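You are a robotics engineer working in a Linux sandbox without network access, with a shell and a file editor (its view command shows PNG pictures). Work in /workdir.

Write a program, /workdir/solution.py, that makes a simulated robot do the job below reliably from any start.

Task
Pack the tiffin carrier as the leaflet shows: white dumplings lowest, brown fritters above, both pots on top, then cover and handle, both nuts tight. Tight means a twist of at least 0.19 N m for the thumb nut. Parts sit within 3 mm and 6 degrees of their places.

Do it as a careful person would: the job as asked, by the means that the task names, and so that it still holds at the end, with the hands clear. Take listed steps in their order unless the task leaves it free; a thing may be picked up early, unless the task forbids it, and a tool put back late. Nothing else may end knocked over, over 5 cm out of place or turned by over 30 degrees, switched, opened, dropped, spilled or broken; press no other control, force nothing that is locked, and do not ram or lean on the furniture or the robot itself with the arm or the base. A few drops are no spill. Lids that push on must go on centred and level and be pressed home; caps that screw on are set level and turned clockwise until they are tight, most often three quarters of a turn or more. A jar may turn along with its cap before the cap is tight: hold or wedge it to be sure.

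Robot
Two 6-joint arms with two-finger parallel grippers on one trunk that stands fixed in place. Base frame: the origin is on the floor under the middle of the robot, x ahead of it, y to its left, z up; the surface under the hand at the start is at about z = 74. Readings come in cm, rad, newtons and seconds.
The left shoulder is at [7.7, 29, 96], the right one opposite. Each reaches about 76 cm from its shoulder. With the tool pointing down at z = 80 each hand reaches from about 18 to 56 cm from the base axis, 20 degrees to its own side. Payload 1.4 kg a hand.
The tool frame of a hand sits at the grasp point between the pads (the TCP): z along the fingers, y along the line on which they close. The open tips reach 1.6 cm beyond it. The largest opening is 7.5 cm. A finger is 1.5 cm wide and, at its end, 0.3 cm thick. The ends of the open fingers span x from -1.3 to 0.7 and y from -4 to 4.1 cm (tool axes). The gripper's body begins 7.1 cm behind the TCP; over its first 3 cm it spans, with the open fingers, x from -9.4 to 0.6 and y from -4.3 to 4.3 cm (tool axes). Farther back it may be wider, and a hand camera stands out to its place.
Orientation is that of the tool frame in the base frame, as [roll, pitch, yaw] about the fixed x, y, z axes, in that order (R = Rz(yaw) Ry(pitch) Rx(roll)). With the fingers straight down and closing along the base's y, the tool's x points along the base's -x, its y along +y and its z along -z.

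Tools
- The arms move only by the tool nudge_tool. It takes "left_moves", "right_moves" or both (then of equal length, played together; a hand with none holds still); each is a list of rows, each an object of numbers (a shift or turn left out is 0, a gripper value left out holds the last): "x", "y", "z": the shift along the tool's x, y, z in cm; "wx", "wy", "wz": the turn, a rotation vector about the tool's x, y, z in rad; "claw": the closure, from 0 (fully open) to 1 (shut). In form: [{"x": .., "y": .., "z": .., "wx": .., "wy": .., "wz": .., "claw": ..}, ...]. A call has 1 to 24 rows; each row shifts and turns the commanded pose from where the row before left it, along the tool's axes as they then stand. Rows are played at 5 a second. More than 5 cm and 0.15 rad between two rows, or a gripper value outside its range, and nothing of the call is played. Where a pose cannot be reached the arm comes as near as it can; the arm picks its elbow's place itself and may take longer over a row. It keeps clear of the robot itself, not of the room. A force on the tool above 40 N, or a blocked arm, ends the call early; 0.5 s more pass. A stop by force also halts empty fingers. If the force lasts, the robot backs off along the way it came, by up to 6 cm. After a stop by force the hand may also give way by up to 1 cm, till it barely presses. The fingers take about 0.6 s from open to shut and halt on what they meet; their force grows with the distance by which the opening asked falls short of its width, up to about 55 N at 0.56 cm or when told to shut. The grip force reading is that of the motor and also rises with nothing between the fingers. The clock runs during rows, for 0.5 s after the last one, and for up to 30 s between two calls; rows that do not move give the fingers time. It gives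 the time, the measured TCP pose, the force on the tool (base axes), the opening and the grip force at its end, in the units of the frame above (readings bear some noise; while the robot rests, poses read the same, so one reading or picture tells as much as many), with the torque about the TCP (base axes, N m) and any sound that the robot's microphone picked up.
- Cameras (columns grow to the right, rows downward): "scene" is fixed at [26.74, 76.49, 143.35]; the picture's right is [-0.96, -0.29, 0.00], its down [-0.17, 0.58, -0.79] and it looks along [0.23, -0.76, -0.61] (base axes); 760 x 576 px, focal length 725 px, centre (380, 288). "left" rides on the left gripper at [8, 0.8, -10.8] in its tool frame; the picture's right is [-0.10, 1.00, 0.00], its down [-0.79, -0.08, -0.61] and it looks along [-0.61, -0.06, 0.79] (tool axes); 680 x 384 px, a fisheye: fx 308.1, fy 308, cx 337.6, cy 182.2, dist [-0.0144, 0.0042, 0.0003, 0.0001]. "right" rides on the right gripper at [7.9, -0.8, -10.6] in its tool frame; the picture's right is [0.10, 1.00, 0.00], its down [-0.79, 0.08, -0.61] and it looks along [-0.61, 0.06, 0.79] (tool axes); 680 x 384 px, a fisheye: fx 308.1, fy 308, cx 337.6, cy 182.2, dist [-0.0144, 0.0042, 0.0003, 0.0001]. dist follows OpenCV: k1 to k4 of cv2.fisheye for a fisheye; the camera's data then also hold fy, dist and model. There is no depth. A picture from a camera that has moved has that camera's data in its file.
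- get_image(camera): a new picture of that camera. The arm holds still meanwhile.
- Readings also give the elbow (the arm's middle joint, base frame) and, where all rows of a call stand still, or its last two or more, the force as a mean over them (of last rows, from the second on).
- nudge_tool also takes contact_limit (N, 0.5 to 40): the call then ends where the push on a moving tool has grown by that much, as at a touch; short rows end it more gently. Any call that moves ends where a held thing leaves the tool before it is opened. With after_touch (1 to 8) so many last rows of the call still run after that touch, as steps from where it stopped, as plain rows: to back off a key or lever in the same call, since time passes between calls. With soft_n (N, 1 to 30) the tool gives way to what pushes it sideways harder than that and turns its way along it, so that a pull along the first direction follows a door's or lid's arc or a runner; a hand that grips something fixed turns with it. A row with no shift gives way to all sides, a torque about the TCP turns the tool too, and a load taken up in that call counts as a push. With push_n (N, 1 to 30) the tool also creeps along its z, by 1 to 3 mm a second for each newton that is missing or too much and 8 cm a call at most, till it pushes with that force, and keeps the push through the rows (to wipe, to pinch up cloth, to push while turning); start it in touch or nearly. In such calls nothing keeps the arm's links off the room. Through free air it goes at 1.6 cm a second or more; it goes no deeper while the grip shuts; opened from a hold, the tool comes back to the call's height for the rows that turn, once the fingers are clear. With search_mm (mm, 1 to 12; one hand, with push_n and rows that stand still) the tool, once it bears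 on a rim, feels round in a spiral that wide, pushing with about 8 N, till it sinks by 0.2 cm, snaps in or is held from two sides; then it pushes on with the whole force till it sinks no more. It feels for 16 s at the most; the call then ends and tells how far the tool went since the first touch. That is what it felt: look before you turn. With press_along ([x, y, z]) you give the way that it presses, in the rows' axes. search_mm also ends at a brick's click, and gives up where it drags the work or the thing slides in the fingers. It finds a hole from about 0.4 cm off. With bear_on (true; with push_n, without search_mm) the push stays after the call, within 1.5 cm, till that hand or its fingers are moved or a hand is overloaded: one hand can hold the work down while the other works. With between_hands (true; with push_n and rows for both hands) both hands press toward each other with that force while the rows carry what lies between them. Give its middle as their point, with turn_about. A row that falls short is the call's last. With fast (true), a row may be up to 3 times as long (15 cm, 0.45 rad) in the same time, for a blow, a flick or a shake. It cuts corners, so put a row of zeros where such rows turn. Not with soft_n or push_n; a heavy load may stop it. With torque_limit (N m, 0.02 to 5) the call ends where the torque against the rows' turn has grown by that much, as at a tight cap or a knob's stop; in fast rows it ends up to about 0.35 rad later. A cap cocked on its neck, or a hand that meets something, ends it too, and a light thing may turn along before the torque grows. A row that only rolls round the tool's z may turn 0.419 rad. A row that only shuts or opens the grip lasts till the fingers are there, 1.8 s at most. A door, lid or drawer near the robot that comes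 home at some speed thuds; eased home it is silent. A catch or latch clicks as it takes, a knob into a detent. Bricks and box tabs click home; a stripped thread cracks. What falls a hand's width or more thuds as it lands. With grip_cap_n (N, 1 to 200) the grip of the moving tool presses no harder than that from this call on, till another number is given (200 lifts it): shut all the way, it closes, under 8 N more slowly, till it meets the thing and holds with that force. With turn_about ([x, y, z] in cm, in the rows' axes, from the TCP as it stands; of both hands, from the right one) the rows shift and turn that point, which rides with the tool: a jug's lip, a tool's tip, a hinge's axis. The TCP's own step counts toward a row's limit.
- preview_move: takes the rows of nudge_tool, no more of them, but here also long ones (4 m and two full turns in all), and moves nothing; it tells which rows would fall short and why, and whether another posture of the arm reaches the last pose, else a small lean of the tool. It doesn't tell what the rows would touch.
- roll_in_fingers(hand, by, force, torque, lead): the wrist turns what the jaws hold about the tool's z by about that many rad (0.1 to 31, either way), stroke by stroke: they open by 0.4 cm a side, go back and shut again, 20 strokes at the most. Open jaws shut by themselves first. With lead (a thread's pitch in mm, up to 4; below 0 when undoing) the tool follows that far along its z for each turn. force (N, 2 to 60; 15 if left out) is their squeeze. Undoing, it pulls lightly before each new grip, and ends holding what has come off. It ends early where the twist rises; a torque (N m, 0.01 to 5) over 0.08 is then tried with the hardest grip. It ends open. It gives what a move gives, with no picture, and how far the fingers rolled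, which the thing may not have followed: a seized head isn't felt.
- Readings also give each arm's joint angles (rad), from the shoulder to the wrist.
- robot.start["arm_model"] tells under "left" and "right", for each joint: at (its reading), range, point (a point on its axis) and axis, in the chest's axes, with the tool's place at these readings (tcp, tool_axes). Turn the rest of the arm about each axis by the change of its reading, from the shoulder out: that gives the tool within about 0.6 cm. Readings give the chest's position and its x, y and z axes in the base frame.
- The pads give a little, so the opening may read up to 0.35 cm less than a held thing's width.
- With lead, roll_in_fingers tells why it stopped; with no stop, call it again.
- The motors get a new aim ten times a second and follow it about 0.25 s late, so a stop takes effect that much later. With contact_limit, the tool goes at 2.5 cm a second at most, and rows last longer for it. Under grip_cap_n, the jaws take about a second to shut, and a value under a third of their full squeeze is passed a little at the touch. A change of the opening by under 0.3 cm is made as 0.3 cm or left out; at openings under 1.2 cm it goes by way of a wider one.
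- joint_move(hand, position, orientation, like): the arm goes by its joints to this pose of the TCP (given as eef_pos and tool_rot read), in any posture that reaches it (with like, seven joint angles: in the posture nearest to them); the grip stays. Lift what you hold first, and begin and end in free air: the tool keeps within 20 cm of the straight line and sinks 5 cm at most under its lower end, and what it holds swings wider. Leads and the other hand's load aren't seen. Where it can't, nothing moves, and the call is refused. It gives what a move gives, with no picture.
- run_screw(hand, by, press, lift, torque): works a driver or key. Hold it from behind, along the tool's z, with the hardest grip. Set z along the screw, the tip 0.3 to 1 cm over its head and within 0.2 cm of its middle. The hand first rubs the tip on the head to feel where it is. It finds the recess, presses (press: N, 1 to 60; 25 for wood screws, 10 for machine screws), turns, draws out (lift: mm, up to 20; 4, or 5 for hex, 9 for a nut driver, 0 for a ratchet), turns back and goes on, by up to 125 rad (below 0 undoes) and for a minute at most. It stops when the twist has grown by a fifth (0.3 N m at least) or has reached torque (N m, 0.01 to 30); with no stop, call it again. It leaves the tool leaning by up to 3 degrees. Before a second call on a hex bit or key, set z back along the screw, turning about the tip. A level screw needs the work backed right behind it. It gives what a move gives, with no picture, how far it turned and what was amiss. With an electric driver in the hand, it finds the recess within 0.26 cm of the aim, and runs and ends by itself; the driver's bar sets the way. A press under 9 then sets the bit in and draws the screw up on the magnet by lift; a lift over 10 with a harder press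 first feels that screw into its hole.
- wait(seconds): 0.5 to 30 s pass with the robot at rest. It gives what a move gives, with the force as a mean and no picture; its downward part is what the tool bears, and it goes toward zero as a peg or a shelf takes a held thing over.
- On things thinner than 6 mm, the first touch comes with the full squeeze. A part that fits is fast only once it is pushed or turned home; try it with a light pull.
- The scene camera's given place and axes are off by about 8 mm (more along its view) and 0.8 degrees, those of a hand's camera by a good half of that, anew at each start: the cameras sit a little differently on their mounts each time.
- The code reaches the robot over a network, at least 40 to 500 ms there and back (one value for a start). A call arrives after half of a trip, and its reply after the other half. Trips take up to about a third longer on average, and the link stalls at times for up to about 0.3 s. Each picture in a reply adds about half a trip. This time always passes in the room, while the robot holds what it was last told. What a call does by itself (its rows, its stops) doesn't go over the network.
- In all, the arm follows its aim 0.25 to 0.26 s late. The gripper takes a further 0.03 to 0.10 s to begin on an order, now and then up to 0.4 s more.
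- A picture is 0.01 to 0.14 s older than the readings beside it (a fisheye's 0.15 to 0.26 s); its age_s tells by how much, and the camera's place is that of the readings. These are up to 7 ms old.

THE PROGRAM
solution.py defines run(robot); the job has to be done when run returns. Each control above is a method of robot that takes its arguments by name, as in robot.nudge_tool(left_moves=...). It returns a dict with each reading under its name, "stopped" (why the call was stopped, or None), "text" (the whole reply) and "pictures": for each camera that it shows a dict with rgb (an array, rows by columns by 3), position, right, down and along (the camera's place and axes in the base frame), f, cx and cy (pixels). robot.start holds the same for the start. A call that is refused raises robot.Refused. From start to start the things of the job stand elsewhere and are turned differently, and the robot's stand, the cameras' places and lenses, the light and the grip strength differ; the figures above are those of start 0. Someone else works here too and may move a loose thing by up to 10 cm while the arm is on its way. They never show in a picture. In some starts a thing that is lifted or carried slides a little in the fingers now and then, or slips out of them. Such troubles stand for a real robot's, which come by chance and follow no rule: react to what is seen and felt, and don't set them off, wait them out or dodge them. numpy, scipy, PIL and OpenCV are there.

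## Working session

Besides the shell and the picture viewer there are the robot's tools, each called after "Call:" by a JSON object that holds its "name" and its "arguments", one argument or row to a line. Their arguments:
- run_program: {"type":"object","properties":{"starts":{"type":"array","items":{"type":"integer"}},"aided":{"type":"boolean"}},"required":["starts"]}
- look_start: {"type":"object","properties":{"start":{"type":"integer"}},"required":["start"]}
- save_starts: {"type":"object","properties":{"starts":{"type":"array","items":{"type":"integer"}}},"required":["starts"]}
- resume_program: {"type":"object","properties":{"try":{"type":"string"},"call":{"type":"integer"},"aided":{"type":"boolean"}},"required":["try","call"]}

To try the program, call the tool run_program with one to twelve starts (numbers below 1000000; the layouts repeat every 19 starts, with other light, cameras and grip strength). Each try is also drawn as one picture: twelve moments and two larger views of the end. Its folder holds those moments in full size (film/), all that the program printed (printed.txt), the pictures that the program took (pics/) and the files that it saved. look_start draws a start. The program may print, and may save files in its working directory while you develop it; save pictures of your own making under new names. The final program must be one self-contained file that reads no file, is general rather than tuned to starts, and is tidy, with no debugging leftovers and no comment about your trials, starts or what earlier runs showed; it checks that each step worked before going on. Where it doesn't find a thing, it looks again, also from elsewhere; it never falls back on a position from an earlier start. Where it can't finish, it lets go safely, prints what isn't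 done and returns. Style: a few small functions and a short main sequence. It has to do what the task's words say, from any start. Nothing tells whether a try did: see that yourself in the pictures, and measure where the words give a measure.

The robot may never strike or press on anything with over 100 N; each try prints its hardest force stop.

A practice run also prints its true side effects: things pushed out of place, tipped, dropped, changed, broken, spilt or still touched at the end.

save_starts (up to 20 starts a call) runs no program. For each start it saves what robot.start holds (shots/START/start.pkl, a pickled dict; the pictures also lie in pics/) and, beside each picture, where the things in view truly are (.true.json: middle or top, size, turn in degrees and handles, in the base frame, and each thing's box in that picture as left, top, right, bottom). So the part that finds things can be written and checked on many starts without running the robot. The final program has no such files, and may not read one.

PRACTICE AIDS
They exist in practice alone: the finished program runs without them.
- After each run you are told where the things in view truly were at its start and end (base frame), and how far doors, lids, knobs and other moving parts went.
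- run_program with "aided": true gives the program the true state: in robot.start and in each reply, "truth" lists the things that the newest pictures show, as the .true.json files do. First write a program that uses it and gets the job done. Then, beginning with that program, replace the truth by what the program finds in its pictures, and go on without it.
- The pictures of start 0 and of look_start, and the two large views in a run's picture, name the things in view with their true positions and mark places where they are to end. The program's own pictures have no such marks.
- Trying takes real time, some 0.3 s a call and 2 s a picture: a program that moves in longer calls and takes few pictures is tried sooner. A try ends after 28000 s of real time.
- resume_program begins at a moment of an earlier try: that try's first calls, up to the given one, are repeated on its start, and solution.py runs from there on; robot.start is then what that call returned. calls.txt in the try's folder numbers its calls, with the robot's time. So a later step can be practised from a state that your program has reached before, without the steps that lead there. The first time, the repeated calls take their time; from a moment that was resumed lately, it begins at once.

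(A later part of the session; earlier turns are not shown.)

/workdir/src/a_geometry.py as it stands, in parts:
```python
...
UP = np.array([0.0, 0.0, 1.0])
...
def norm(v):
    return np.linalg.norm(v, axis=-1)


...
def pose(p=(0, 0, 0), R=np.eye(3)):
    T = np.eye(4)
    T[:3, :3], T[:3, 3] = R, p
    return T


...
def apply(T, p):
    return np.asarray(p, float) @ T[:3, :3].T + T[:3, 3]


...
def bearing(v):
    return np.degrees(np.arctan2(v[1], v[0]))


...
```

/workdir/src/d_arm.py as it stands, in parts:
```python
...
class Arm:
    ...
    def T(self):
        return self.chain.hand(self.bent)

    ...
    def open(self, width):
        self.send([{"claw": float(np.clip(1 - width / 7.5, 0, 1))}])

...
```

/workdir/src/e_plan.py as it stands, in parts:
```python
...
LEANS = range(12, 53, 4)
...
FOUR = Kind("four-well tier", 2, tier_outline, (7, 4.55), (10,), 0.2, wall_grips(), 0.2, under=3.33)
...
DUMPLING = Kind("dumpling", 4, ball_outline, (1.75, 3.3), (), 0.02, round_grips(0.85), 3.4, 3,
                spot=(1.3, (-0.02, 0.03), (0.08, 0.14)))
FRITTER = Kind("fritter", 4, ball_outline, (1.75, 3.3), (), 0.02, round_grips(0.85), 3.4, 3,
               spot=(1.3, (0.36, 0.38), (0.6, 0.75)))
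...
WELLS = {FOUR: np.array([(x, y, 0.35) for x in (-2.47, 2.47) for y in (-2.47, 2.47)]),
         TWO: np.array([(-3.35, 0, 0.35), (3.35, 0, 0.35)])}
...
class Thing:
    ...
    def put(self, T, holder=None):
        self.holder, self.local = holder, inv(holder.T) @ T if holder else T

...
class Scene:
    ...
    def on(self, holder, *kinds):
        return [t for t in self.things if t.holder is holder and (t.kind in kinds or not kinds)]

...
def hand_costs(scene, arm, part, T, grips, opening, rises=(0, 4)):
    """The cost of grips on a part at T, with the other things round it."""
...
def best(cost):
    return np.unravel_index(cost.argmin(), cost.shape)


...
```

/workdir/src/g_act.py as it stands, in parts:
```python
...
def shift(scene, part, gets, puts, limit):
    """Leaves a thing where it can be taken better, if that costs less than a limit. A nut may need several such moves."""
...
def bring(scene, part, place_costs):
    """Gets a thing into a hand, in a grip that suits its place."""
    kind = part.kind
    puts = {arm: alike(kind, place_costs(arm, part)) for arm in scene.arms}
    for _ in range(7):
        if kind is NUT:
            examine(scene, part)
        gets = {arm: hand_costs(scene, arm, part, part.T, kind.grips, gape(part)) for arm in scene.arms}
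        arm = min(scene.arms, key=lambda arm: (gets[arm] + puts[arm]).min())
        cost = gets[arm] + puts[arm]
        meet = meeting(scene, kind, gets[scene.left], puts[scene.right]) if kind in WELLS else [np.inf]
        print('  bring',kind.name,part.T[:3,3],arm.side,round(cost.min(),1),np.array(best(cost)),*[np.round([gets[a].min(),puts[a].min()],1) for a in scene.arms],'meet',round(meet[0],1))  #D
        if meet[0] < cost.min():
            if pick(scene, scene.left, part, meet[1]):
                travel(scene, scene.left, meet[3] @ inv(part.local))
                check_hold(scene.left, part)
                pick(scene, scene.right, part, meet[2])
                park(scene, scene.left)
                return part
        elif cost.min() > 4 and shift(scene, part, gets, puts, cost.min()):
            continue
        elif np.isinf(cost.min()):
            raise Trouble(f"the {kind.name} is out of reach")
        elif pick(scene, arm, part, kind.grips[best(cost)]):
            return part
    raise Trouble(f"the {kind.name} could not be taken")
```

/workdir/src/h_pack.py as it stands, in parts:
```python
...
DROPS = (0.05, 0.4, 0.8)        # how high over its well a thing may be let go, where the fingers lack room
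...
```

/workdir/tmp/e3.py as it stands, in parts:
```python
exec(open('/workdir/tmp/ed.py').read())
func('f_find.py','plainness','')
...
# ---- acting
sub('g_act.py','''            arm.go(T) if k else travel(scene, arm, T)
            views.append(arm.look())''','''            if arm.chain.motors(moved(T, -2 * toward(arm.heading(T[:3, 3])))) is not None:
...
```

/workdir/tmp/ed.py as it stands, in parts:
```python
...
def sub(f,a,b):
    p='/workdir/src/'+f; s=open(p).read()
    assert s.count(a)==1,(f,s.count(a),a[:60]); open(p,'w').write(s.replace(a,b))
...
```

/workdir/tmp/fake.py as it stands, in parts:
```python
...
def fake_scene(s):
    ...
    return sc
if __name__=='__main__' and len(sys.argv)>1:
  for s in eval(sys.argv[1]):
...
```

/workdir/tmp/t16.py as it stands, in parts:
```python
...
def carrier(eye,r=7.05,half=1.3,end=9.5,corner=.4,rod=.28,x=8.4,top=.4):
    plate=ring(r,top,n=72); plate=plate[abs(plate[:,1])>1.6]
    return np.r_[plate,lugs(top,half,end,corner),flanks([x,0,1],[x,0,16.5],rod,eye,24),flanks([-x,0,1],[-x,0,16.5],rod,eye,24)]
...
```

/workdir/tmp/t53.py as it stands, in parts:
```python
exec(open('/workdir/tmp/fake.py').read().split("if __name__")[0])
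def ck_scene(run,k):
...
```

```bash
cd /workdir; cat src/a_geometry.py src/b_edges.py
```

```text
"""Packs the three-tier tiffin carrier. Lengths are in cm, in the robot's base frame."""
from collections import Counter
from contextlib import suppress
from functools import reduce
from itertools import product

import cv2
import numpy as np
from scipy.spatial import cKDTree
from scipy.spatial.transform import Rotation

UP = np.array([0.0, 0.0, 1.0])
ROD = 8.4       # from the carrier's middle to each rod


# ---------------------------------------------------------------- geometry

def rot(v):
    return cv2.Rodrigues(np.asarray(v, float))[0]


def rotvec(R):
    return Rotation.from_matrix(R).as_rotvec()


def norm(v):
    return np.linalg.norm(v, axis=-1)


def unit(v):
    return np.asarray(v, float) / (norm(v)[..., None] + 1e-12)


def pose(p=(0, 0, 0), R=np.eye(3)):
    T = np.eye(4)
    T[:3, :3], T[:3, 3] = R, p
    return T


def inv(T):
    return pose(-T[:3, :3].T @ T[:3, 3], T[:3, :3].T)


def apply(T, p):
    return np.asarray(p, float) @ T[:3, :3].T + T[:3, 3]


def step(x):
    """The pose that a shift and a rotation vector stand for."""
    return pose(x[:3], rot(x[3:]))


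def twist(T):
    return np.r_[T[:3, 3], rotvec(T[:3, :3])]


def moved(T, shift):
    return pose(shift) @ T


def squared_up(M):
    u, _, vt = np.linalg.svd(M)
    return u @ vt


def yawed(degrees):
    return rot(UP * np.radians(degrees))


def toward(degrees):
    return yawed(degrees)[:, 0]


def bearing(v):
    return np.degrees(np.arctan2(v[1], v[0]))


def wrap(degrees, period=360):
    return (degrees + period / 2) % period - period / 2


def tilt(T):
    return np.degrees(np.arccos(np.clip(T[2, 2], -1, 1)))


def aim(heading, lean, roll=0.0):
    """Tool axes: the fingers lean from straight down toward a heading and are then rolled."""
    return yawed(heading) @ rot([0, -np.radians(lean), 0]) @ np.diag([-1.0, 1, -1]) @ yawed(roll)


class Chain:
    """An arm's kinematics, with the errors that lie between its motors and its hand."""

    JOINTS = [0, 1, 3, 4, 5, 6]
    FLEX = np.radians([0.04, 0.04, 0.04, 0.4, 0.4, 0.4])    # per N m
    PLAY = np.radians(0.1)
    STIFFNESS = np.array([80, 80, 80, 10, 10, 10.0])        # of the motors, N m per rad
    STRETCHED = np.radians(30)                              # the least bend of the elbow
    TIP = np.array([0.03, 0.05, -0.2])                      # the pads' middle in the tool frame

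    def __init__(self, start, side):
        model = start["arm_model"][side]
        chest = pose(start["chest position"], squared_up(np.array(start["chest axes"]).T))
        self.at = np.array(model["at"])[self.JOINTS]
        self.limits = np.array(model["range"])[self.JOINTS]
        self.points = apply(chest, np.array(model["point"])[self.JOINTS])
        self.axes = unit(np.array(model["axis"])[self.JOINTS] @ chest[:3, :3].T)
        self.home = chest @ pose(model["tcp"], squared_up(np.array(model["tool_axes"]).T))
        self.base = self.points[0]
        self.camera = inv(read_pose(start, side)) @ camera_pose(start["pictures"][side])
        self.errors = np.zeros(15)      # joint offsets, shift of the base, camera mount
        self.level = np.eye(4)          # sets the arm's own frame upright on the table
        self.white = np.full(3, 200.0)  # the colour of paper in its camera
        self.mass, self.centre = 0.0, np.zeros(3)   # of the load: kg, and its place in the tool frame

    def links(self, q):
        """The tool's pose, and a point on each joint's axis and its direction."""
        R, t, points, axes = np.eye(3), np.zeros(3), [], []
        for p, a, angle in zip(self.points, self.axes, q - self.at):
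            points.append(R @ p + t)
            axes.append(R @ a)
            R = R @ rot(a * angle)
            t = points[-1] - R @ p
        return pose(t, R) @ self.home, np.array(points), np.array(axes)

    def fk(self, q):
        return self.links(q)[0]

    def ik(self, T, q=None):
        """The motor angles at which the tool reads T, or None."""
        if q is None:
            swing = np.radians(bearing(T[:3, 3] - self.base)) * self.axes[0][2]
            q = np.array([swing, 0.7, 1.2, 0.5, 1.57, 0.0])
        weight = np.array([1, 1, 1, 20, 20, 20.0])
        for _ in range(30):
            now, points, axes = self.links(q)
            miss = weight * np.r_[T[:3, 3] - now[:3, 3], rotvec(T[:3, :3] @ now[:3, :3].T)]
            if np.abs(miss).max() < 0.003:
                return q
            J = np.c_[np.cross(axes, now[:3, 3] - points), axes].T * weight[:, None]
            change = np.linalg.solve(J.T @ J + 0.05 * np.eye(6), J.T @ miss)
            q = np.clip(q + change / max(1, np.abs(change).max() / 0.5), *self.limits.T)
        return None

    @staticmethod
    def torque(links, mass, place, last=5):
        """The torque of a weight on each joint."""
        return -0.0981 * mass * (np.cross(place - links[1], UP) * links[2]).sum(1) * (np.arange(6) <= last)

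    def sag(self, q):
        """How far the arm's weight and its load bend each joint beyond its motor."""
        T, points, _ = links = self.links(q)
        weights = [(1.2, points[1:3].mean(0), 1), (1.0, points[2:4].mean(0), 2), (0.5, points[4], 3),
                   (0.9, apply(T, [-4, 0, -12])), (self.mass, apply(T, self.centre))]
        torque = sum(self.torque(links, *weight) for weight in weights)
        return self.FLEX * torque + self.PLAY * np.tanh(torque / 0.02)

    def droop(self, q, mass=None):
        """How far the load, or another mass in its place, turns each motor from its command."""
        links = self.links(q)
        return self.torque(links, self.mass if mass is None else mass, apply(links[0], self.centre)) / self.STIFFNESS

    def flange(self, bent):
        return self.level @ moved(self.fk(bent + self.errors[:6]), self.errors[6:9])

    def hand(self, bent):
        """The true pose of the grasp point at these link angles."""
        return self.flange(bent) @ pose(Chain.TIP)

    def eye(self, bent):
        """The true pose of the hand's camera, and how it follows the joints and the errors."""
        T, points, axes = self.links(bent + self.errors[:6])
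        T = T @ self.camera @ step(self.errors[9:])
        R = T[:3, :3]
        joints = np.c_[np.cross(axes, T[:3, 3] - points) @ R, axes @ R].T
        return self.level @ moved(T, self.errors[6:9]), np.c_[joints, np.r_[R.T, np.zeros((3, 3))], np.eye(6)]

    def motors(self, T, near=None):
        """The motor angles that bring the true grasp point to T, or None."""
        q = self.ik(moved(inv(self.level) @ T @ pose(-Chain.TIP), -self.errors[6:9]),
                    None if near is None else near + self.errors[:6])
        if q is None:
            return None
        q = q - self.errors[:6]
        q = q - self.sag(q)
        return q if q[2] > self.STRETCHED and np.all((q > self.limits[:, 0]) & (q < self.limits[:, 1])) else None


def read_pose(reply, side):
    return pose(reply[side + "_eef_pos"], Rotation.from_euler("xyz", reply[side + "_tool_rot"]).as_matrix())


def camera_pose(picture):
    return pose(picture["position"], squared_up(np.array([picture[k] for k in ("right", "down", "along")]).T))


class View:
    """A picture of a hand's fisheye camera, and where it was taken from."""

    def __init__(self, picture, chain, bent, opening):
        self.rgb, self.chain, self.bent, self.opening = picture["rgb"], chain, bent, opening
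        self.f, self.centre, self.k = picture["f"], np.array([picture["cx"], picture["cy"]]), picture["dist"]
        self.slack = np.zeros(6)
        self.update()
        self.mask = self.clear()
        lab = cv2.cvtColor(cv2.GaussianBlur(self.rgb.astype(np.float32) / 255, (0, 0), 0.6), cv2.COLOR_RGB2Lab)
        self.tones = np.dstack([lab[..., 0], 1.5 * cv2.GaussianBlur(lab[..., 1:], (0, 0), 0.6)])

    def update(self):
        self.T, self.jacobian = self.chain.eye(self.bent + self.slack)
        self.hand = self.chain.hand(self.bent + self.slack)

    def bend(self, angle):
        k, s = self.k, angle * angle
        return angle * (1 + s * (k[0] + s * (k[1] + s * (k[2] + s * k[3]))))

    def lens(self, p):
        r = np.hypot(p[..., 0], p[..., 1]) + 1e-9
        return self.centre + p[..., :2] * (self.f * self.bend(np.arctan2(r, p[..., 2])) / r)[..., None]

    def pixel(self, p):
        return self.lens(apply(inv(self.T), p))

    def ray(self, pixel):
        d = (np.asarray(pixel, float) - self.centre) / self.f
        r = norm(d) + 1e-9
        angle = r
        for _ in range(4):
            angle = angle + r - self.bend(angle)
        d = np.concatenate([d * (np.sin(angle) / r)[..., None], np.cos(angle)[..., None]], -1)
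        return d @ self.T[:3, :3].T

    def on_level(self, pixel, z):
        d = self.ray(pixel)
        return self.T[:3, 3] + d * ((z - self.T[2, 3]) / d[..., 2])[..., None]

    def clear(self):
        """Mask of the pixels that show the room, not the hand."""
        mask = np.zeros(self.rgb.shape[:2], np.uint8)
        cv2.circle(mask, tuple(self.centre.round().astype(int)), int(1.07 * self.f), 1, -1)
        y = self.opening / 2
        solids = [[(0.7, s * (y - 0.1), 1.7), (0.7, s * (y + 0.4), 1.7), (-0.6, s * (y - 0.1), 1.7),
                   (0.7, s * (y + 2.3), -3.6), (0.7, s * (y + 2.3), -8), (-8, s * (y - 0.1), -8)] for s in (1, -1)]
        solids.append([(x, y, z) for x in (0.7, -2) for y in (-4.6, 0, 4.6) for z in (-4.8, -12)])
        for solid in solids:
            corners = self.pixel(apply(self.hand, solid))
            cv2.fillConvexPoly(mask, cv2.convexHull(corners.round().astype(np.int32)), 0)
        return mask


# ---------------------------------------------------------------- outlines of the things
# An outline has one row a point: place, tangent, and the sign of its edge (0: either way).

def ring(r, z, at=(0, 0), n=48, arc=(0, 360), sign=0):
    a = np.radians(arc[0] + (np.arange(n) + 0.5) / n * (arc[1] - arc[0]))
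    out = np.c_[np.cos(a), np.sin(a), 0 * a]
    return np.c_[[*at, z] + r * out, np.cross(UP, out), np.full(n, sign)]


def stroke(a, b, n=4, sign=0):
    a, b = np.array(a, float), np.array(b, float)
    return np.c_[a + (np.arange(n)[:, None] + 0.5) / n * (b - a), np.tile(unit(b - a), (n, 1)), np.full(n, sign)]


def facing(outline, eye, slope=0.0):
    """The part of a level outline whose outer side, rising inward by a slope, is turned to the eye."""
    normal = np.cross(outline[:, 3:6], UP) + slope * UP
    return outline[(normal * unit(eye - outline[:, :3])).sum(1) > 0.05]


def flanks(a, b, r, eye, n=4, sign=0):
    """The two edges of a round bar."""
    lines = np.r_[stroke(a, b, n, sign), stroke(b, a, n, sign)]
    sight = np.cross(lines[:, 3:6], eye - lines[:, :3])
    slant = np.minimum(r / norm(sight), 1)[:, None]
    lines[:, :3] += r * (np.sqrt(1 - slant ** 2) * unit(sight) + slant * unit(np.cross(sight, lines[:, 3:6])))
    return lines


def both(outline):
    """An outline, and the same turned half round."""
    return np.r_[outline, outline * [-1, -1, 1, -1, -1, 1, 1]]


def in_sight(points, eye, r, low, high, hollow=False):
    """Which points a cylinder round the z axis does not hide; one may look into a hollow one from above."""
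    d = eye - points
    a, b, c = (d[:, :2] ** 2).sum(1), (points[:, :2] * d[:, :2]).sum(1), (points[:, :2] ** 2).sum(1) - r * r
    root = np.sqrt(np.maximum(b * b - a * c, 0))
    t = np.clip(np.array([-b - root, -b + root]) / a, 0, 1)
    z = (points[:, 2] + t * d[:, 2])[int(hollow):]
    return (t[0] == t[1]) | (z.max(0) < low) | (z.min(0) > high)


def past(outline, eye, *cylinder):
    return outline[in_sight(outline[:, :3], eye, *cylinder)]


def lugs(z, half=1.1, end=9.52, corner=1.0):
    x = end - corner
    return both(np.r_[stroke([7.2, -half, z], [x, -half, z]), stroke([x, half, z], [7.2, half, z]),
                      ring(corner, z, (x, corner - half), 4, (-90, 0)), ring(corner, z, (x, half - corner), 4, (0, 90)),
                      stroke([end, -0.4, z], [end, 0.4, z], 2)])


def eyelets(top, low, eye):
    return np.r_[lugs(top), facing(lugs(low), eye), both(ring(0.38, top, (ROD, 0), 12))]


def clipped(outline):
    """A disc's edge without the stretches where its lugs join it."""
    return outline[abs(outline[:, 1]) > 1.5]


def tier_outline(eye):
    return np.r_[ring(6.76, 4.55, n=72), facing(ring(7.08, 4.36, n=72), eye, 1), facing(ring(7, 0.05, n=72), eye),
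                 flanks([0, 0, 0.4], [0, 0, 4.2], 6.99, eye, 6), past(eyelets(3.72, 3.33, eye), eye, 7.05, 0, 4.55)]


def rods_outline(eye, low=1.0):
    return np.concatenate([flanks([x, 0, low], [x, 0, 16.7], 0.27, eye, int(34 - 2 * low)) for x in (ROD, -ROD)])


def carrier_outline(eye):
    return np.r_[clipped(ring(7.06, 0.6, n=72)), lugs(0.6, 1.27, 9.52, 0.8), rods_outline(eye)]


def cover_outline(eye):
    return np.r_[clipped(ring(7, 0.56, n=72)), facing(clipped(ring(7.03, 0.08, n=72)), eye), eyelets(0.4, 0, eye),
                 ring(1.035, 2.35, n=16), facing(ring(1.035, 1.28, n=16), eye), flanks([0, 0, 1.4], [0, 0, 2.2], 1.05, eye, 2)]


def handle_outline(eye):
    def feet(z):
        corners = [(6.8, 1.15), (6.8, 1.6), (3.6, 1.6), (3.6, -1.6), (6.8, -1.6), (6.8, -1.15)]
        return both(np.concatenate([stroke([*a, z], [*b, z], n) for a, b, n in zip(corners, corners[1:], (2, 5, 6, 5, 2))]))
    bow = [(4.57, 0.6), (4.38, 2.1), (4.19, 3.6), (3.93, 4.46), (3.1, 4.74)]
    bows = [flanks([s * a, 0, b], [s * c, 0, d], 0.38, eye, 3) for (a, b), (c, d) in zip(bow, bow[1:]) for s in (1, -1)]
    end = ring(0.74, 2.6 * np.sign(eye[0]), (4.77, 0), 12)[:, [2, 1, 0, 5, 4, 3, 6]]
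    return np.concatenate([eyelets(0.46, 0, eye), feet(0.41), facing(feet(0), eye), *bows, end,
                           flanks([-2.6, 0, 4.77], [2.6, 0, 4.77], 0.775, eye, 10)])


def drum(r, low, high, eye, n=32):
    ends = [ring(r, z, n=n) if open_to_view else facing(ring(r, z, n=n), eye)
            for z, open_to_view in ((high, eye[2] > high), (low, eye[2] < low))]
    return np.concatenate(ends + [flanks([0, 0, low], [0, 0, high], r, eye, 2)])


def pot_outline(eye):
    return np.r_[drum(2.44, 2.7, 3.57, eye), facing(ring(2.35, 0.1, n=16), eye), flanks([0, 0, 0.2], [0, 0, 2.4], 2.35, eye)]


def nut_outline(eye):
    hole = ring(0.27, 1.61 if eye[2] > 0 else 0, n=8)
    return np.r_[drum(1.29, 0.46, 1.6, eye), past(np.r_[drum(0.72, 0, 0.44, eye, 16), hole], eye, 1.29, 0.46, 1.6)]


def ball_outline(eye):
    sight = eye - [0, 0, 1.65]
    slant = 1.77 / norm(sight)
    R = Rotation.align_vectors([sight], [UP])[0].as_matrix()
    o = ring(1.77 * np.sqrt(1 - slant ** 2), 1.77 * slant, n=40)
    return np.c_[o[:, :3] @ R.T + [0, 0, 1.65], o[:, 3:6] @ R.T, o[:, 6]]


# ---------------------------------------------------------------- fitting outlines to edges

def sample(image, pixel):
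    flat = pixel.reshape(-1, pixel.shape[-2], 2).astype(np.float32)
    return cv2.remap(image, flat, None, cv2.INTER_LINEAR).reshape(pixel.shape[:-1] + image.shape[2:])


def edges(view, points, tangents, signs, reach):
    """For points of an outline: pixel, normal, offset of the best edge along it, and its strength.

    A sign of +1 asks for an edge that is brighter on the outline's left side, seen from the camera."""
    at = view.pixel(points)
    along = unit(view.pixel(points + 0.01 * tangents) - at)
    normal = np.c_[along[:, 1], -along[:, 0]]
    steps = np.arange(-reach - 1, reach + 1.01, 0.5)
    line = at[:, None] + steps[:, None] * normal[:, None]
    profile = sum(sample(view.tones, line + k * along[:, None]) for k in (-1, 0, 1)) / 3
    slope = profile[:, 2:] - profile[:, :-2]
    power = np.where(signs[:, None] == 0, norm(slope), np.maximum(0, slope[..., 0] * signs[:, None]))
    middle, offsets = power[:, 1:-1], steps[2:-2]
    peaks = (middle >= power[:, :-2]) & (middle >= power[:, 2:])
    best = (peaks * np.sqrt(middle) * np.exp(-(offsets / reach) ** 2)).argmax(1)
    a, b, c = (power[np.arange(len(at)), best + k] for k in (0, 1, 2))
    offset = offsets[best] + 0.5 * np.clip((a - c) / (2 * (a - 2 * b + c) - 1e-6), -0.5, 0.5)
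    return at, normal, offset, b * peaks[np.arange(len(at)), best]


def trace(shape, T, view, reach):
    """Offsets of the edges near an outline at T, their strengths, and how they follow the pose."""
    o = shape(apply(inv(T), view.T[:3, 3]))
    points = apply(T, o[:, :3])
    at, normal, offset, strength = edges(view, points, o[:, 3:6] @ T[:3, :3].T, o[:, 6], reach)
    slope = np.stack([((view.pixel(points + 1e-3 * e) - at) * normal).sum(1) / 1e-3 for e in T[:3, :3].T], 1)
    shown = sample(view.mask, at[None])[0] == 1
    return offset[shown], strength[shown], np.c_[slope, np.cross(o[:, :3], slope)][shown]


def fit(shape, guess, views, spread, reaches=(8, 5, 3, 2, 2), start=np.zeros(6)):
    """The pose that lays an outline on the views' edges, and the share of it that finds one.

    The spread tells how far it may lie from the guess: along its axes in cm, then about them in degrees."""
    spread = np.r_[spread[:3], np.radians(spread[3:])]
    T, prior = guess @ step(start * spread), spread ** -2.0
    for reach in reaches:
        offset, strength, J = map(np.concatenate, zip(*(trace(shape, T, view, reach) for view in views)))
        x, away = np.zeros(6), twist(inv(guess) @ T)
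        for _ in range(6):
            weight = np.clip(strength / 4 - 0.3, 0, 1) / (1 + ((offset - J @ x) / (0.3 * reach)) ** 2) * 4 / reach ** 2
            x = np.linalg.solve(J.T @ (J * weight[:, None]) + np.diag(prior), J.T @ (weight * offset) - prior * away)
        T = T @ step(x)
    return T, ((abs(offset - J @ x) < 1) & (strength > 2.5)).sum() / max(len(offset), 20)


def search(shape, guess, views, spread, enough=0.75, tries=16):
    """The best of fits from several starts."""
    found = []
    for start in np.r_[np.zeros((1, 6)), np.random.default_rng(0).normal(size=(tries - 1, 6))]:
        found.append(fit(shape, guess, views, spread, (12, 8, 5, 3, 2, 2), start))
        if found[-1][1] > enough:
            break
    return max(found, key=lambda f: f[1])


def support(shape, T, views):
    """How clear the edges along an outline are."""
    offset, strength, _ = map(np.concatenate, zip(*(trace(shape, T, view, 2) for view in views)))
    return ((abs(offset) < 1) * np.minimum(strength / 8, 1)).sum() / max(len(offset), 20)


def by_lugs(shape, T, views, span):
    """Turns a round part by up to so many degrees, to where its lugs fit best."""
    def ends(eye):
        o = shape(eye)
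        return o[norm(o[:, :2]) > 7.3]

    turns = {a: fit(ends, T @ pose(R=yawed(a)), views, [0.04, 0.04, 0.04, 0.2, 0.2, 1], (5, 3, 2))[0]
             for a in range(-span, span + 1, 2)}
    turn = max(turns, key=lambda a: support(ends, turns[a], views) - 0.05 * abs(a) / span)
    return fit(shape, turns[turn], views, [0.1, 0.1, 0.1, 1, 1, 1], (3, 2, 2))
```

```bash
cd /workdir; cat src/c_calib.py; cat tmp/dev.py; cat tmp/x20.py; cat tmp/mk.sh; cat tmp/ed.py; cat tmp/vs.py
```

```text
# ---------------------------------------------------------------- calibration on the leaflet

class Landmarks:
    """Points of the leaflet's print. They tell where a hand's camera truly is."""

    SLACK = np.radians([0.06, 0.04, 0.04, 0.08, 0.12, 0.12])
    ERRORS = np.r_[np.radians([0.3, 0.5, 0.7, 3, 2, 3]), [1.2] * 3, [0.8] * 3, np.radians([0.6] * 3)]
    CELL = 0.12

    def __init__(self):
        slope = np.array([0.5, 0, 0.866])       # the leaflet leans back, somewhere behind the carrier
        self.sheet = pose([69, 24, 74] - 3 * slope, np.c_[[0, -1, 0], slope, np.cross([0, -1, 0], slope)])
        self.sift = cv2.SIFT_create(contrastThreshold=0.02)
        self.flat, self.looks, self.points = np.zeros((0, 2)), np.zeros((0, 128), np.float32), np.zeros((0, 3))
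        self.seen = []      # view, indices of points, pixels

    def features(self, view):
        """Places on the sheet, pixels and descriptors, from the picture as seen square on."""
        u, v = np.meshgrid(np.arange(0, 68, self.CELL), np.arange(0, 38, self.CELL))
        pixel = view.pixel(apply(self.sheet, np.stack([u, v, 0 * u], -1))).astype(np.float32)
        image = cv2.remap(cv2.cvtColor(view.rgb, cv2.COLOR_RGB2GRAY), pixel, None, cv2.INTER_CUBIC)
        clear = cv2.remap(view.clear(), pixel, None, cv2.INTER_NEAREST)
        keys = list({k.pt: k for k in self.sift.detect(image, cv2.erode(clear, np.ones((7, 7))))
                     if k.size < 14}.values())
        for k in keys:
            k.angle = 0
        keys, looks = self.sift.compute(image, keys)
        flat = (np.array([k.pt for k in keys]).reshape(-1, 2) - 0.25) * self.CELL
        return flat, view.pixel(apply(self.sheet, np.c_[flat, 0 * flat[:, 0]])), looks

    def distances(self, looks):
        squares = (looks ** 2).sum(1)[:, None] + (self.looks ** 2).sum(1) - 2 * looks @ self.looks.T
        return np.sqrt(np.maximum(squares, 0))

    def link(self, view, flat, pixel, looks):
        """Ties a view's features to those of the views before it."""
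        new = np.ones(len(flat), bool)
        if self.seen:
            far = self.distances(looks)
            best = far.argmin(1)
            rival = np.where(norm(self.flat[best][:, None] - self.flat) < 0.4, 1e4, far).min(1)
            good = np.flatnonzero((far.min(1) < np.minimum(230, 0.8 * rival))
                                  & (far.argmin(0)[best] == np.arange(len(flat))))
            H, kept = cv2.findHomography(flat[good], self.flat[best[good]], cv2.RANSAC, 0.25) \
                if len(good) >= 12 else (None, None)
            if H is None or kept.sum() < 12:
                return
            good = good[kept.ravel() > 0]
            self.seen.append((view, best[good], pixel[good]))
            flat, new[good] = cv2.perspectiveTransform(flat[None], H)[0], False
        if len(self.flat) < 2500:
            self.seen.append((view, len(self.flat) + np.arange(new.sum()), pixel[new]))
            self.flat, self.looks = np.r_[self.flat, flat[new]], np.r_[self.looks, looks[new]]

    def learn(self, views):
        found = [(v, *self.features(v)) for v in views]
        for view, flat, pixel, looks in sorted(found, key=lambda f: -len(f[1])):
            if len(flat) >= 20:
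                self.link(view, flat, pixel, looks)
        if len(self.seen) < len(views):
            raise Trouble("the leaflet was not seen well enough")
        keep = np.bincount(np.concatenate([i for _, i, _ in self.seen])) >= 3
        self.seen = [(v, (np.cumsum(keep) - 1)[i[keep[i]]], p[keep[i]]) for v, i, p in self.seen]
        self.looks, self.flat = self.looks[keep], self.flat[keep]
        self.points = apply(self.sheet, np.c_[self.flat, 0 * self.flat[:, 0]])

    @staticmethod
    def misses(view, points, pixel, reach):
        """Weighted pixel errors, and how they follow the camera's pose and the points."""
        local = apply(inv(view.T), points)
        at = view.lens(local)
        D = np.stack([(view.lens(local + 1e-4 * e) - at) / 1e-4 for e in np.eye(3)], -1)
        weight = 1 / np.sqrt(1 + (norm(pixel - at) / reach) ** 2)[:, None] / 0.5
        D = D * weight[..., None]
        return (pixel - at) * weight, np.concatenate([-D, np.cross(D, local[:, None])], -1), D @ view.T[:3, :3].T

    def adjust(self, views, reaches):
        """Bundle adjustment of the arms' errors, each view's slack and the points."""
        chains = list({id(v.chain): v.chain for v in views}.values())
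        first = 15 * len(chains)
        prior = np.r_[np.tile(self.ERRORS, len(chains)), np.tile(self.SLACK, len(views))] ** -2.0
        for reach in reaches:
            x = np.concatenate([c.errors for c in chains] + [v.slack for v in views])
            A, a = np.diag(prior), -prior * x
            B = np.zeros((len(x), len(self.points), 3))
            C, c = np.tile(np.eye(3) * 2e-4 * reach, (len(self.points), 1, 1)), np.zeros((len(self.points), 3))
            for view, i, pixel in self.seen:
                miss, by_pose, by_point = self.misses(view, self.points[i], pixel, reach)
                J = by_pose @ np.c_[view.jacobian, view.jacobian[:, :6]]
                own = np.r_[15 * chains.index(view.chain) + np.arange(15),
                            first + 6 * views.index(view) + np.arange(6)]
                A[np.ix_(own, own)] += np.einsum("nij,nik->jk", J, J)
                a[own] += np.einsum("nij,ni->j", J, miss)
                B[np.ix_(own, i)] += np.einsum("nij,nik->jnk", J, by_point)
                C[i] += np.einsum("nij,nik->njk", by_point, by_point)
                c[i] += np.einsum("nij,ni->nj", by_point, miss)
            C = np.linalg.inv(C)
            BC = np.einsum("apk,pkl->apl", B, C).reshape(len(x), -1)
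            change = np.linalg.solve(A - BC @ B.reshape(len(x), -1).T, a - BC @ c.ravel())
            self.points += np.einsum("pkl,pl->pk", C, c - np.einsum("apk,a->pk", B, change))
            x += change
            for k, chain in enumerate(chains):
                chain.errors = x[15 * k:15 * k + 15]
            for k, view in enumerate(views):
                view.slack = x[first + 6 * k:first + 6 * k + 6]
                view.update()

    def paper(self, chain):
        """The colour of the leaflet's paper in an arm's camera."""
        tones = [sample(view.rgb, pixel[None] + [0, 5])[0] for view, _, pixel in self.seen
                 if view.chain is chain and len(pixel) > 30]
        if not tones:
            raise Trouble("the leaflet was not seen well enough")
        return np.float32(np.median([np.median(t[t.sum(1) >= np.percentile(t.sum(1), 70)], 0) for t in tones], 0))
import sys,pickle,json,glob,os,time
for _f in sorted(glob.glob('/workdir/src/[a-y]_*.py')): exec(compile(open(_f).read(),_f,'exec'))
from scipy.optimize import least_squares
np.set_printoptions(precision=2,suppress=True,linewidth=160)
def truth(s):
    T={}
    for c in ['scene','left','right']:
        for t in json.load(open(f'/workdir/shots/{s%19}/pics/000_{c}.true.json'))['things']:
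            T[(t['name'],tuple(t['centre']))]=t
    return list(T.values())
def start(s): return pickle.load(open(f'/workdir/shots/{s}/start.pkl','rb'))
def circ(r,n=48,z=0):
    a=np.linspace(0,2*np.pi,n,endpoint=False); return np.c_[r*np.cos(a),r*np.sin(a),np.full(n,z)]
def dots(m,uv,col=(0,255,255),s=1,o=(0,0),r=0):
    for u in np.atleast_2d(uv):
        if np.isfinite(u).all() and abs(u).max()<5000: cv2.circle(m,(int(round((u[0]-o[0]+.5)*s-.5)),int(round((u[1]-o[1]+.5)*s-.5))),r,col,-1)
def sheet(t,cols,name='tmp/sheet.png'):
    h=max(a.shape[0] for a in t); w=max(a.shape[1] for a in t)
    t=[cv2.copyMakeBorder(a if a.ndim==3 else cv2.cvtColor(a,cv2.COLOR_GRAY2BGR),0,h-a.shape[0],0,w-a.shape[1],0) for a in t]
    while len(t)%cols: t.append(t[0]*0)
    cv2.imwrite('/workdir/'+name,np.vstack([np.hstack(t[i:i+cols]) for i in range(0,len(t),cols)]))
def label(m,s): cv2.putText(m,str(s),(4,16),0,.55,(0,255,255),1); return m
def oldviews(run,s,chains=None):
    log=pickle.load(open(run+'/log.pkl','rb')); st=start(s)
    chains=chains or {k:Chain(st,k) for k in('left','right')}; V=[]; last={}
    for l in log:
        if l['cam']=='scene': continue
        c=chains[l['side']]; q=c.ik(l['T'],l['q']); q=l['q'] if q is None else q
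        b=q+c.sag(q); b[0]-=np.clip(q[0]-last.get(l['side'],c.at[0]),-c.PLAY,c.PLAY); last[l['side']]=q[0]
        v=View(l['pic'],c,b,l['width']); v.log=l; V.append(v)
    return chains,V
def retone(v):
    lab = cv2.cvtColor(cv2.GaussianBlur(v.rgb.astype(np.float32) / 255, (0, 0), 0.6), cv2.COLOR_RGB2Lab)
    v.tones = np.dstack([lab[..., 0], 1.5 * cv2.GaussianBlur(lab[..., 1:], (0, 0), 0.6)])
    if not hasattr(v.chain,'level'): v.chain.level=np.eye(4)
    v.chain.mass,v.chain.centre=0,np.zeros(3)
    v.mask=v.clear(); return v
def ortho(v,T,w,h,res,grid=1.0,g=0.8):
    a,b=np.meshgrid(np.arange(-w/2,w/2,res),np.arange(h/2,-h/2,-res))
    px=v.pixel(apply(T,np.stack([a,b,0*a],-1))).astype(np.float32)
    m=cv2.remap((255*(v.rgb[...,::-1]/255.)**g).astype(np.uint8),px,None,cv2.INTER_CUBIC)
    if grid:
      for x in np.arange(-int(w/2),w/2,grid):
        for y in np.arange(-int(h/2),h/2,grid): cv2.circle(m,(int(round((x+w/2)/res)),int(round((h/2-y)/res))),1 if (x%5 or y%5) else 2,(0,0,255),-1)
    return m
def views(run):
    out=[]; chains={}
    for d in pickle.load(open(run+'/views.pkl','rb')):
        v=View.__new__(View); v.__dict__.update(d)
        if v.side not in chains: c=chains[v.side]=Chain.__new__(Chain); c.__dict__.update(d['chain'])
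        v.chain=chains[v.side]; out.append(retone(v))
    return out
def bgr(v,g=0.8): return np.ascontiguousarray((255*(v.rgb[...,::-1]/255.)**g).astype(np.uint8))
SURV=[0,2,3,5,6,8,11,12,13,14,16,18]
def survey_views(s,run='042'):
    st,raw=pickle.load(open(f'/workdir/runs/{run}_start{s}/survey.pkl','rb'))
    ch={k:Chain(st,k) for k in('left','right')}; V=[]
    for r in raw: v=View(r['pic'],ch[r['side']],r['bent'],r['opening']); v.side=r['side']; v.truth=r['truth']; V.append(v)
    return ch,V
def calibrated(s):
    ch,V=survey_views(s); E,S,P=pickle.load(open(f'/workdir/tmp/cal/{s}.pkl','rb'))
    for k in ch: ch[k].errors=E[k]; ch[k].level=E.get('level',np.eye(4))
    for v,x in zip(V,S): v.slack=x; v.update()
    return ch,V,P
def all_truth(s,V):
    T={(t['name'],tuple(t['centre'])):t for t in truth(s)}
    for v in V:
        for t in v.truth:
            if not any(k[0]==t['name'] and norm(np.array(k[1])-t['centre'])<.5 for k in T): T[(t['name'],tuple(t['centre']))]=t
    return list(T.values())
KINDS={k.name:k for k in (CARRIER,FOUR,TWO,COVER,HANDLE,DUMPLING,FRITTER,POT,NUT)}
_REC={}
def records(run):
    if run not in _REC:
        R=_REC[run]={}; f=open(f'/workdir/runs/{run}/views.pkl','rb')
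        while True:
            try: d=pickle.load(f); R[d['n']]=d
            except EOFError: break
    return _REC[run]
def view(run,n):
    d=records(run)[n]; c=Chain.__new__(Chain); c.__dict__.update(d['chain']); P=sorted([f[:-4] for f in glob.glob(f'/workdir/runs/{run}/pics/*.png') if '/000_' not in f],key=lambda f:int(f.split('/')[-1].split('_')[0])); N=sorted(records(run)); p=P[N.index(n)-len(N)]; assert p.endswith(d['side'])
    pic=json.load(open(p+'.json')); pic['rgb']=np.ascontiguousarray(cv2.imread(p+'.png')[...,::-1])
    v=View(pic,c,d['bent'],d['opening']); v.n,v.tag,v.side,v.truth=n,d['tag'],d['side'],d['truth']; v.things=[Thing(KINDS[k],T) for k,T in d['things']]; return v
def overlay(v,things=None,s=1,near=16):
    m=cv2.resize(bgr(v),None,fx=s,fy=s,interpolation=cv2.INTER_CUBIC)
    for t in (v.things if things is None else things):
        if things is not None or norm(t.T[:2,3]-v.hand[:2,3])<near:
            o=t.kind.outline(apply(inv(t.T),v.T[:3,3])); dots(m,v.pixel(apply(t.T,o[:,:3])),s=s,r=int(s>1))
    return label(np.ascontiguousarray(m[::-1,::-1]),f'{v.n} {v.tag} {v.side}')
def ck(run,k): return pickle.load(open(f'/workdir/runs/{run}/ck{k}.pkl','rb'))
def probe(scene):
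    """tighten further in small steps, then undo, reading the torque"""
    for x in (ROD,-ROD):
        study_rods(scene); nut=nut_at(scene,x); axis=np.r_[nut.T[:2,3],scene.carrier.T[2,3]+LUG]
        hand=lambda heading,lean: pose(axis,yawed(heading))@pose([0.2,0,0])@round_grip(0.7,lean)
        arm,lean,low,high=max([(arm,lean,*sweep(scene,arm,lambda h:hand(h,lean),nut,0.7)) for arm in scene.arms for lean in range(40,73,8)],key=lambda o:o[3]-o[2])
        h0=high-4 if x>0 else low+4; sg=-1 if x>0 else 1
        travel(scene,arm,moved(hand(h0,lean),3*UP)); arm.open(JAWS)
        T,share=search(nut_outline,nut.T,[arm.look()],[0.3,0.3,0.3,0.5,0.5,0.1]); print('nut',T[:3,3]-axis,share)
        if share>.45: axis[:2]=T[:2,3]
        lower(arm,hand(h0,lean)); arm.shut(200); T=arm.T; arm.look(); r=arm.robot.wait(seconds=.5); s=arm.side
        print('PROBE',s,sg,lean,'M0',r[s+'_ft_torque'],r[s+'_finger_force'])
        for a in range(3,min(62,int(high-low-4)),3):
            arm.line(round_about(axis,sg*a)@T); r0=arm.reply; r=arm.robot.wait(seconds=.5); arm.take(r)
            print('P',a,round(sg*wrap(bearing(arm.T[:3,2])-bearing(T[:3,2])),1),arm.T[:3,3]-(round_about(axis,sg*a)@T)[:3,3],r[s+'_wrist_force'],r[s+'_ft_torque'],np.degrees(arm.lag).round(1),wrench(arm,axis+UP))
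            if a%12==0: arm.look()
            if abs(r[s+'_ft_torque'][2])>.9: break
        arm.open(JAWS); arm.line(moved(arm.T,3.5*UP))
def wrench(A,p):
    T,P,X=A.chain.links(A.q); tau=A.lag*Chain.STIFFNESS; p=p+T[:3,3]-A.T[:3,3]
    J=np.c_[np.cross(X,p-P)@T[:3,1]/100,X@UP][4:]
    return np.linalg.solve(J,tau[4:]).round(3)
PROBE=probe
#!/bin/bash
cd /workdir; cat src/[a-y]_*.py src/z_exp.py ${1:+tmp/$1.py} > solution.py; python3 -m py_compile solution.py; rm -rf __pycache__; python3 -m pyflakes solution.py 2>/dev/null | head
import sys
def sub(f,a,b):
    p='/workdir/src/'+f; s=open(p).read()
    assert s.count(a)==1,(f,s.count(a),a[:60]); open(p,'w').write(s.replace(a,b))
def func(f,name,new,indent=''):
    """replace a whole function"""
    p='/workdir/src/'+f; L=open(p).read().split('\n')
    i=[k for k,l in enumerate(L) if l.startswith(indent+'def '+name+'(')]; assert len(i)==1,(f,name,i); i=i[0]; j=i+1
    while j<len(L) and (not L[j].strip() or L[j].startswith(indent+' ')): j+=1
    while not L[j-1].strip(): j-=1
    if not new.strip():
        while j<len(L) and not L[j].strip(): j+=1
        L[i:j]=[]
    else: L[i:j]=new.strip('\n').split('\n')
    open(p,'w').write('\n'.join(L))
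exec(open('/workdir/tmp/dev.py').read())
t=[]
for a in sys.argv[1:]:
    if ':' in a:
        run,ns=a.split(':'); run=run.replace('_','_start')
        t+=[overlay(view(run,int(n.rstrip('p'))),[] if n.endswith('p') else None) for n in ns.split(',')]
sheet(t,2)
```

```bash
cd /workdir; cat > tmp/e.py <<'E'
exec(open('/workdir/tmp/ed.py').read())
sub('g_act.py',"elif cost.min() > 4 and shift(scene, part, gets, puts, cost.min()):","elif cost.min() > 4 and shift(scene, part, gets, puts, cost.min() - 1.5):")
E
python3 tmp/e.py
cat > tmp/t51.py <<'E'
exec(open('/workdir/tmp/fake.py').read().split("if __name__")[0])
for s in (0,6,8,11,12,1):
    sc=fake_scene(s); print('layout',s,sc.carrier.T[:3,3],round(bearing(sc.carrier.T[:3,0])))
    for seat,kind in((0.8,DUMPLING),(5.4,FRITTER)):
        tier=sc.on(None,FOUR)[0]; tier.put(sc.carrier.T@pose(seat*UP),sc.carrier)
        wells = sorted(WELLS[FOUR], key=lambda well: -norm(apply(tier.T, well) - sc.right.chain.base))
        for well in wells:
            part=sc.on(None,kind)[0]; out=[]
            for arm in sc.arms:
              for drop in DROPS:
                c=hand_costs(sc,arm,part,tier.T@pose(well+drop*UP),kind.grips,kind.width+.6,(0,3,6)); k=best(c)
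                out.append(f'{c.min():.1f}@{LEANS[k[1]]}')
            print('  ',kind.name,well[:2],out)
            part.put(tier.T@pose(well),tier)
E
python3 tmp/t51.py
```

```text
layout 0 [ 64.18 -10.36  74.  ] -83
   dumpling [-2.47  2.47] ['inf@12', 'inf@12', 'inf@12', '0.6@52', '0.6@52', '0.6@52']
   dumpling [2.47 2.47] ['inf@12', 'inf@12', 'inf@12', '0.9@48', '0.8@48', '0.7@48']
   dumpling [-2.47 -2.47] ['inf@12', 'inf@12', 'inf@12', 'inf@12', '3.2@32', '1.8@32']
   dumpling [ 2.47 -2.47] ['inf@12', 'inf@12', 'inf@12', '1.6@32', '1.2@32', '1.0@36']
   fritter [-2.47  2.47] ['inf@12', 'inf@12', 'inf@12', '0.7@52', '0.7@52', '0.7@52']
   fritter [2.47 2.47] ['inf@12', 'inf@12', 'inf@12', '0.9@52', '0.8@48', '0.8@48']
   fritter [-2.47 -2.47] ['inf@12', 'inf@12', 'inf@12', 'inf@12', 'inf@12', '2.2@36']
   fritter [ 2.47 -2.47] ['inf@12', 'inf@12', 'inf@12', '2.2@32', '1.5@36', '1.2@36']
layout 6 [63.53 -6.96 74.  ] -84
   dumpling [-2.47  2.47] ['inf@12', 'inf@12', 'inf@12', '0.7@52', '0.7@52', '0.7@52']
   dumpling [2.47 2.47] ['inf@12', 'inf@12', 'inf@12', '1.0@52', '0.9@48', '0.8@48']
   dumpling [-2.47 -2.47] ['inf@12', 'inf@12', '2.6@44', 'inf@12', 'inf@12', '2.1@40']
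   dumpling [ 2.47 -2.47] ['inf@12', 'inf@12', 'inf@12', '1.8@32', '1.3@36', '1.1@36']
   fritter [-2.47  2.47] ['inf@12', 'inf@12', 'inf@12', '0.8@52', '0.8@52', '0.8@52']
   fritter [2.47 2.47] ['inf@12', 'inf@12', 'inf@12', '1.0@52', '1.0@52', '0.9@52']
   fritter [-2.47 -2.47] ['inf@12', 'inf@12', 'inf@12', 'inf@12', 'inf@12', '2.7@40']
   fritter [ 2.47 -2.47] ['inf@12', 'inf@12', 'inf@12', '2.7@36', '1.7@36', '1.3@40']
layout 8 [ 64.66 -10.9   74.  ] -87
   dumpling [-2.47  2.47] ['inf@12', 'inf@12', 'inf@12', '0.8@52', '0.8@52', '0.7@52']
   dumpling [2.47 2.47] ['inf@12', 'inf@12', 'inf@12', '1.1@44', '0.9@48', '0.8@48']
   dumpling [-2.47 -2.47] ['inf@12', 'inf@12', 'inf@12', 'inf@12', 'inf@12', '2.1@40']
   dumpling [ 2.47 -2.47] ['inf@12', 'inf@12', 'inf@12', '1.8@32', '1.3@36', '1.1@36']
   fritter [-2.47  2.47] ['inf@12', 'inf@12', 'inf@12', '0.8@52', '0.7@52', '0.8@52']
   fritter [2.47 2.47] ['inf@12', 'inf@12', 'inf@12', '1.0@52', '0.9@52', '0.9@52']
   fritter [-2.47 -2.47] ['inf@12', 'inf@12', 'inf@12', 'inf@12', 'inf@12', '2.6@40']
   fritter [ 2.47 -2.47] ['inf@12', 'inf@12', 'inf@12', '2.7@36', '1.6@36', '1.3@40']
layout 11 [ 65.63 -15.    74.  ] -89
   dumpling [-2.47  2.47] ['inf@12', 'inf@12', 'inf@12', '0.7@52', '0.7@52', '0.7@52']
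   dumpling [2.47 2.47] ['inf@12', 'inf@12', 'inf@12', '1.0@52', '0.9@52', '0.8@52']
   dumpling [-2.47 -2.47] ['inf@12', 'inf@12', 'inf@12', 'inf@12', 'inf@12', '2.3@36']
   dumpling [ 2.47 -2.47] ['inf@12', 'inf@12', 'inf@12', '2.2@32', '1.5@36', '1.2@36']
   fritter [-2.47  2.47] ['inf@12', 'inf@12', 'inf@12', '0.8@52', '0.8@52', '0.8@52']
   fritter [2.47 2.47] ['inf@12', 'inf@12', 'inf@12', '1.0@52', '1.0@52', '0.9@52']
   fritter [-2.47 -2.47] ['inf@12', 'inf@12', 'inf@12', 'inf@12', 'inf@12', '3.6@44']
   fritter [ 2.47 -2.47] ['inf@12', 'inf@12', 'inf@12', 'inf@12', '2.5@36', '1.4@40']
layout 12 [ 65.51 -12.57  74.  ] -87
   dumpling [-2.47  2.47] ['inf@12', 'inf@12', 'inf@12', '0.6@52', '0.6@52', '0.6@52']
   dumpling [2.47 2.47] ['inf@12', 'inf@12', 'inf@12', '0.9@48', '0.8@48', '0.7@48']
   dumpling [-2.47 -2.47] ['inf@12', 'inf@12', 'inf@12', 'inf@12', '2.3@40', '1.8@40']
   dumpling [ 2.47 -2.47] ['inf@12', 'inf@12', 'inf@12', '1.5@32', '1.2@36', '0.9@36']
   fritter [-2.47  2.47] ['inf@12', 'inf@12', 'inf@12', '0.7@52', '0.7@52', '0.7@52']
   fritter [2.47 2.47] ['inf@12', 'inf@12', 'inf@12', '0.9@52', '0.8@48', '0.8@48']
   fritter [-2.47 -2.47] ['inf@12', 'inf@12', 'inf@12', 'inf@12', 'inf@12', '2.2@36']
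   fritter [ 2.47 -2.47] ['inf@12', 'inf@12', 'inf@12', '2.1@32', '1.4@36', '1.1@36']
layout 1 [ 63.06 -18.3   74.  ] -73
   dumpling [2.47 2.47] ['inf@12', 'inf@12', 'inf@12', '0.6@44', '0.6@44', '0.5@48']
   dumpling [-2.47  2.47] ['inf@12', 'inf@12', 'inf@12', '0.7@44', '0.7@44', '0.6@44']
   dumpling [ 2.47 -2.47] ['inf@12', 'inf@12', 'inf@12', '1.5@28', '1.1@32', '0.9@32']
   dumpling [-2.47 -2.47] ['inf@12', 'inf@12', 'inf@12', '1.1@28', '0.9@28', '0.7@32']
   fritter [2.47 2.47] ['inf@12', 'inf@12', 'inf@12', '0.6@48', '0.6@48', '0.6@48']
   fritter [-2.47  2.47] ['inf@12', 'inf@12', 'inf@12', '0.7@44', '0.7@44', '0.6@44']
   fritter [ 2.47 -2.47] ['inf@12', 'inf@12', 'inf@12', '2.0@32', '1.4@32', '1.1@32']
   fritter [-2.47 -2.47] ['inf@12', 'inf@12', 'inf@12', '1.4@28', '1.1@32', '0.9@32']
```

```bash
cd /workdir; (python3 tmp/fake.py [0,6,8] > tmp/f1.txt 2>&1 &) ; python3 tmp/fake.py [11,12] > tmp/f2.txt 2>&1; sleep 20; grep -h -E "####|TROUBLE|step the nuts|Error|shift" tmp/f1.txt tmp/f2.txt; tmp/mk.sh x20
```

```text
######## layout 0
   shift left 2.9 (np.int64(68), np.int64(13)) [43.  -6.  74.8] 0 0
== step the nuts cpu 14 calls 518
######## layout 6
   shift left 3.5 (np.int64(68), np.int64(13)) [45.  -8.  74.8] 0 0
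   shift right 1.6 (np.int64(18), np.int64(42)) [ 44.  -15.   74.8] 0 0
== step the nuts cpu 16 calls 560
######## layout 8
   shift right 1.8 (np.int64(15), np.int64(7)) [ 63.  -46.   75.2] 0 0
   shift left 3.7 (np.int64(68), np.int64(14)) [52.   9.  75.2] 0 0
== step the nuts cpu 15 calls 555
######## layout 11
   shift right 2.3 (np.int64(43), np.int64(22)) [ 62.  -45.   75.2] 0 0
   shift left 2.9 (np.int64(69), np.int64(9)) [46.  12.  75.2] 0 0
   shift left 2.3 (np.int64(69), np.int64(57)) [51.   8.  75.2] 0 0
== step the nuts cpu 16 calls 573
######## layout 12
   shift right 1.7 (np.int64(10), np.int64(7)) [ 59.  -58.   75.2] 0 0
== step the nuts cpu 16 calls 533
```

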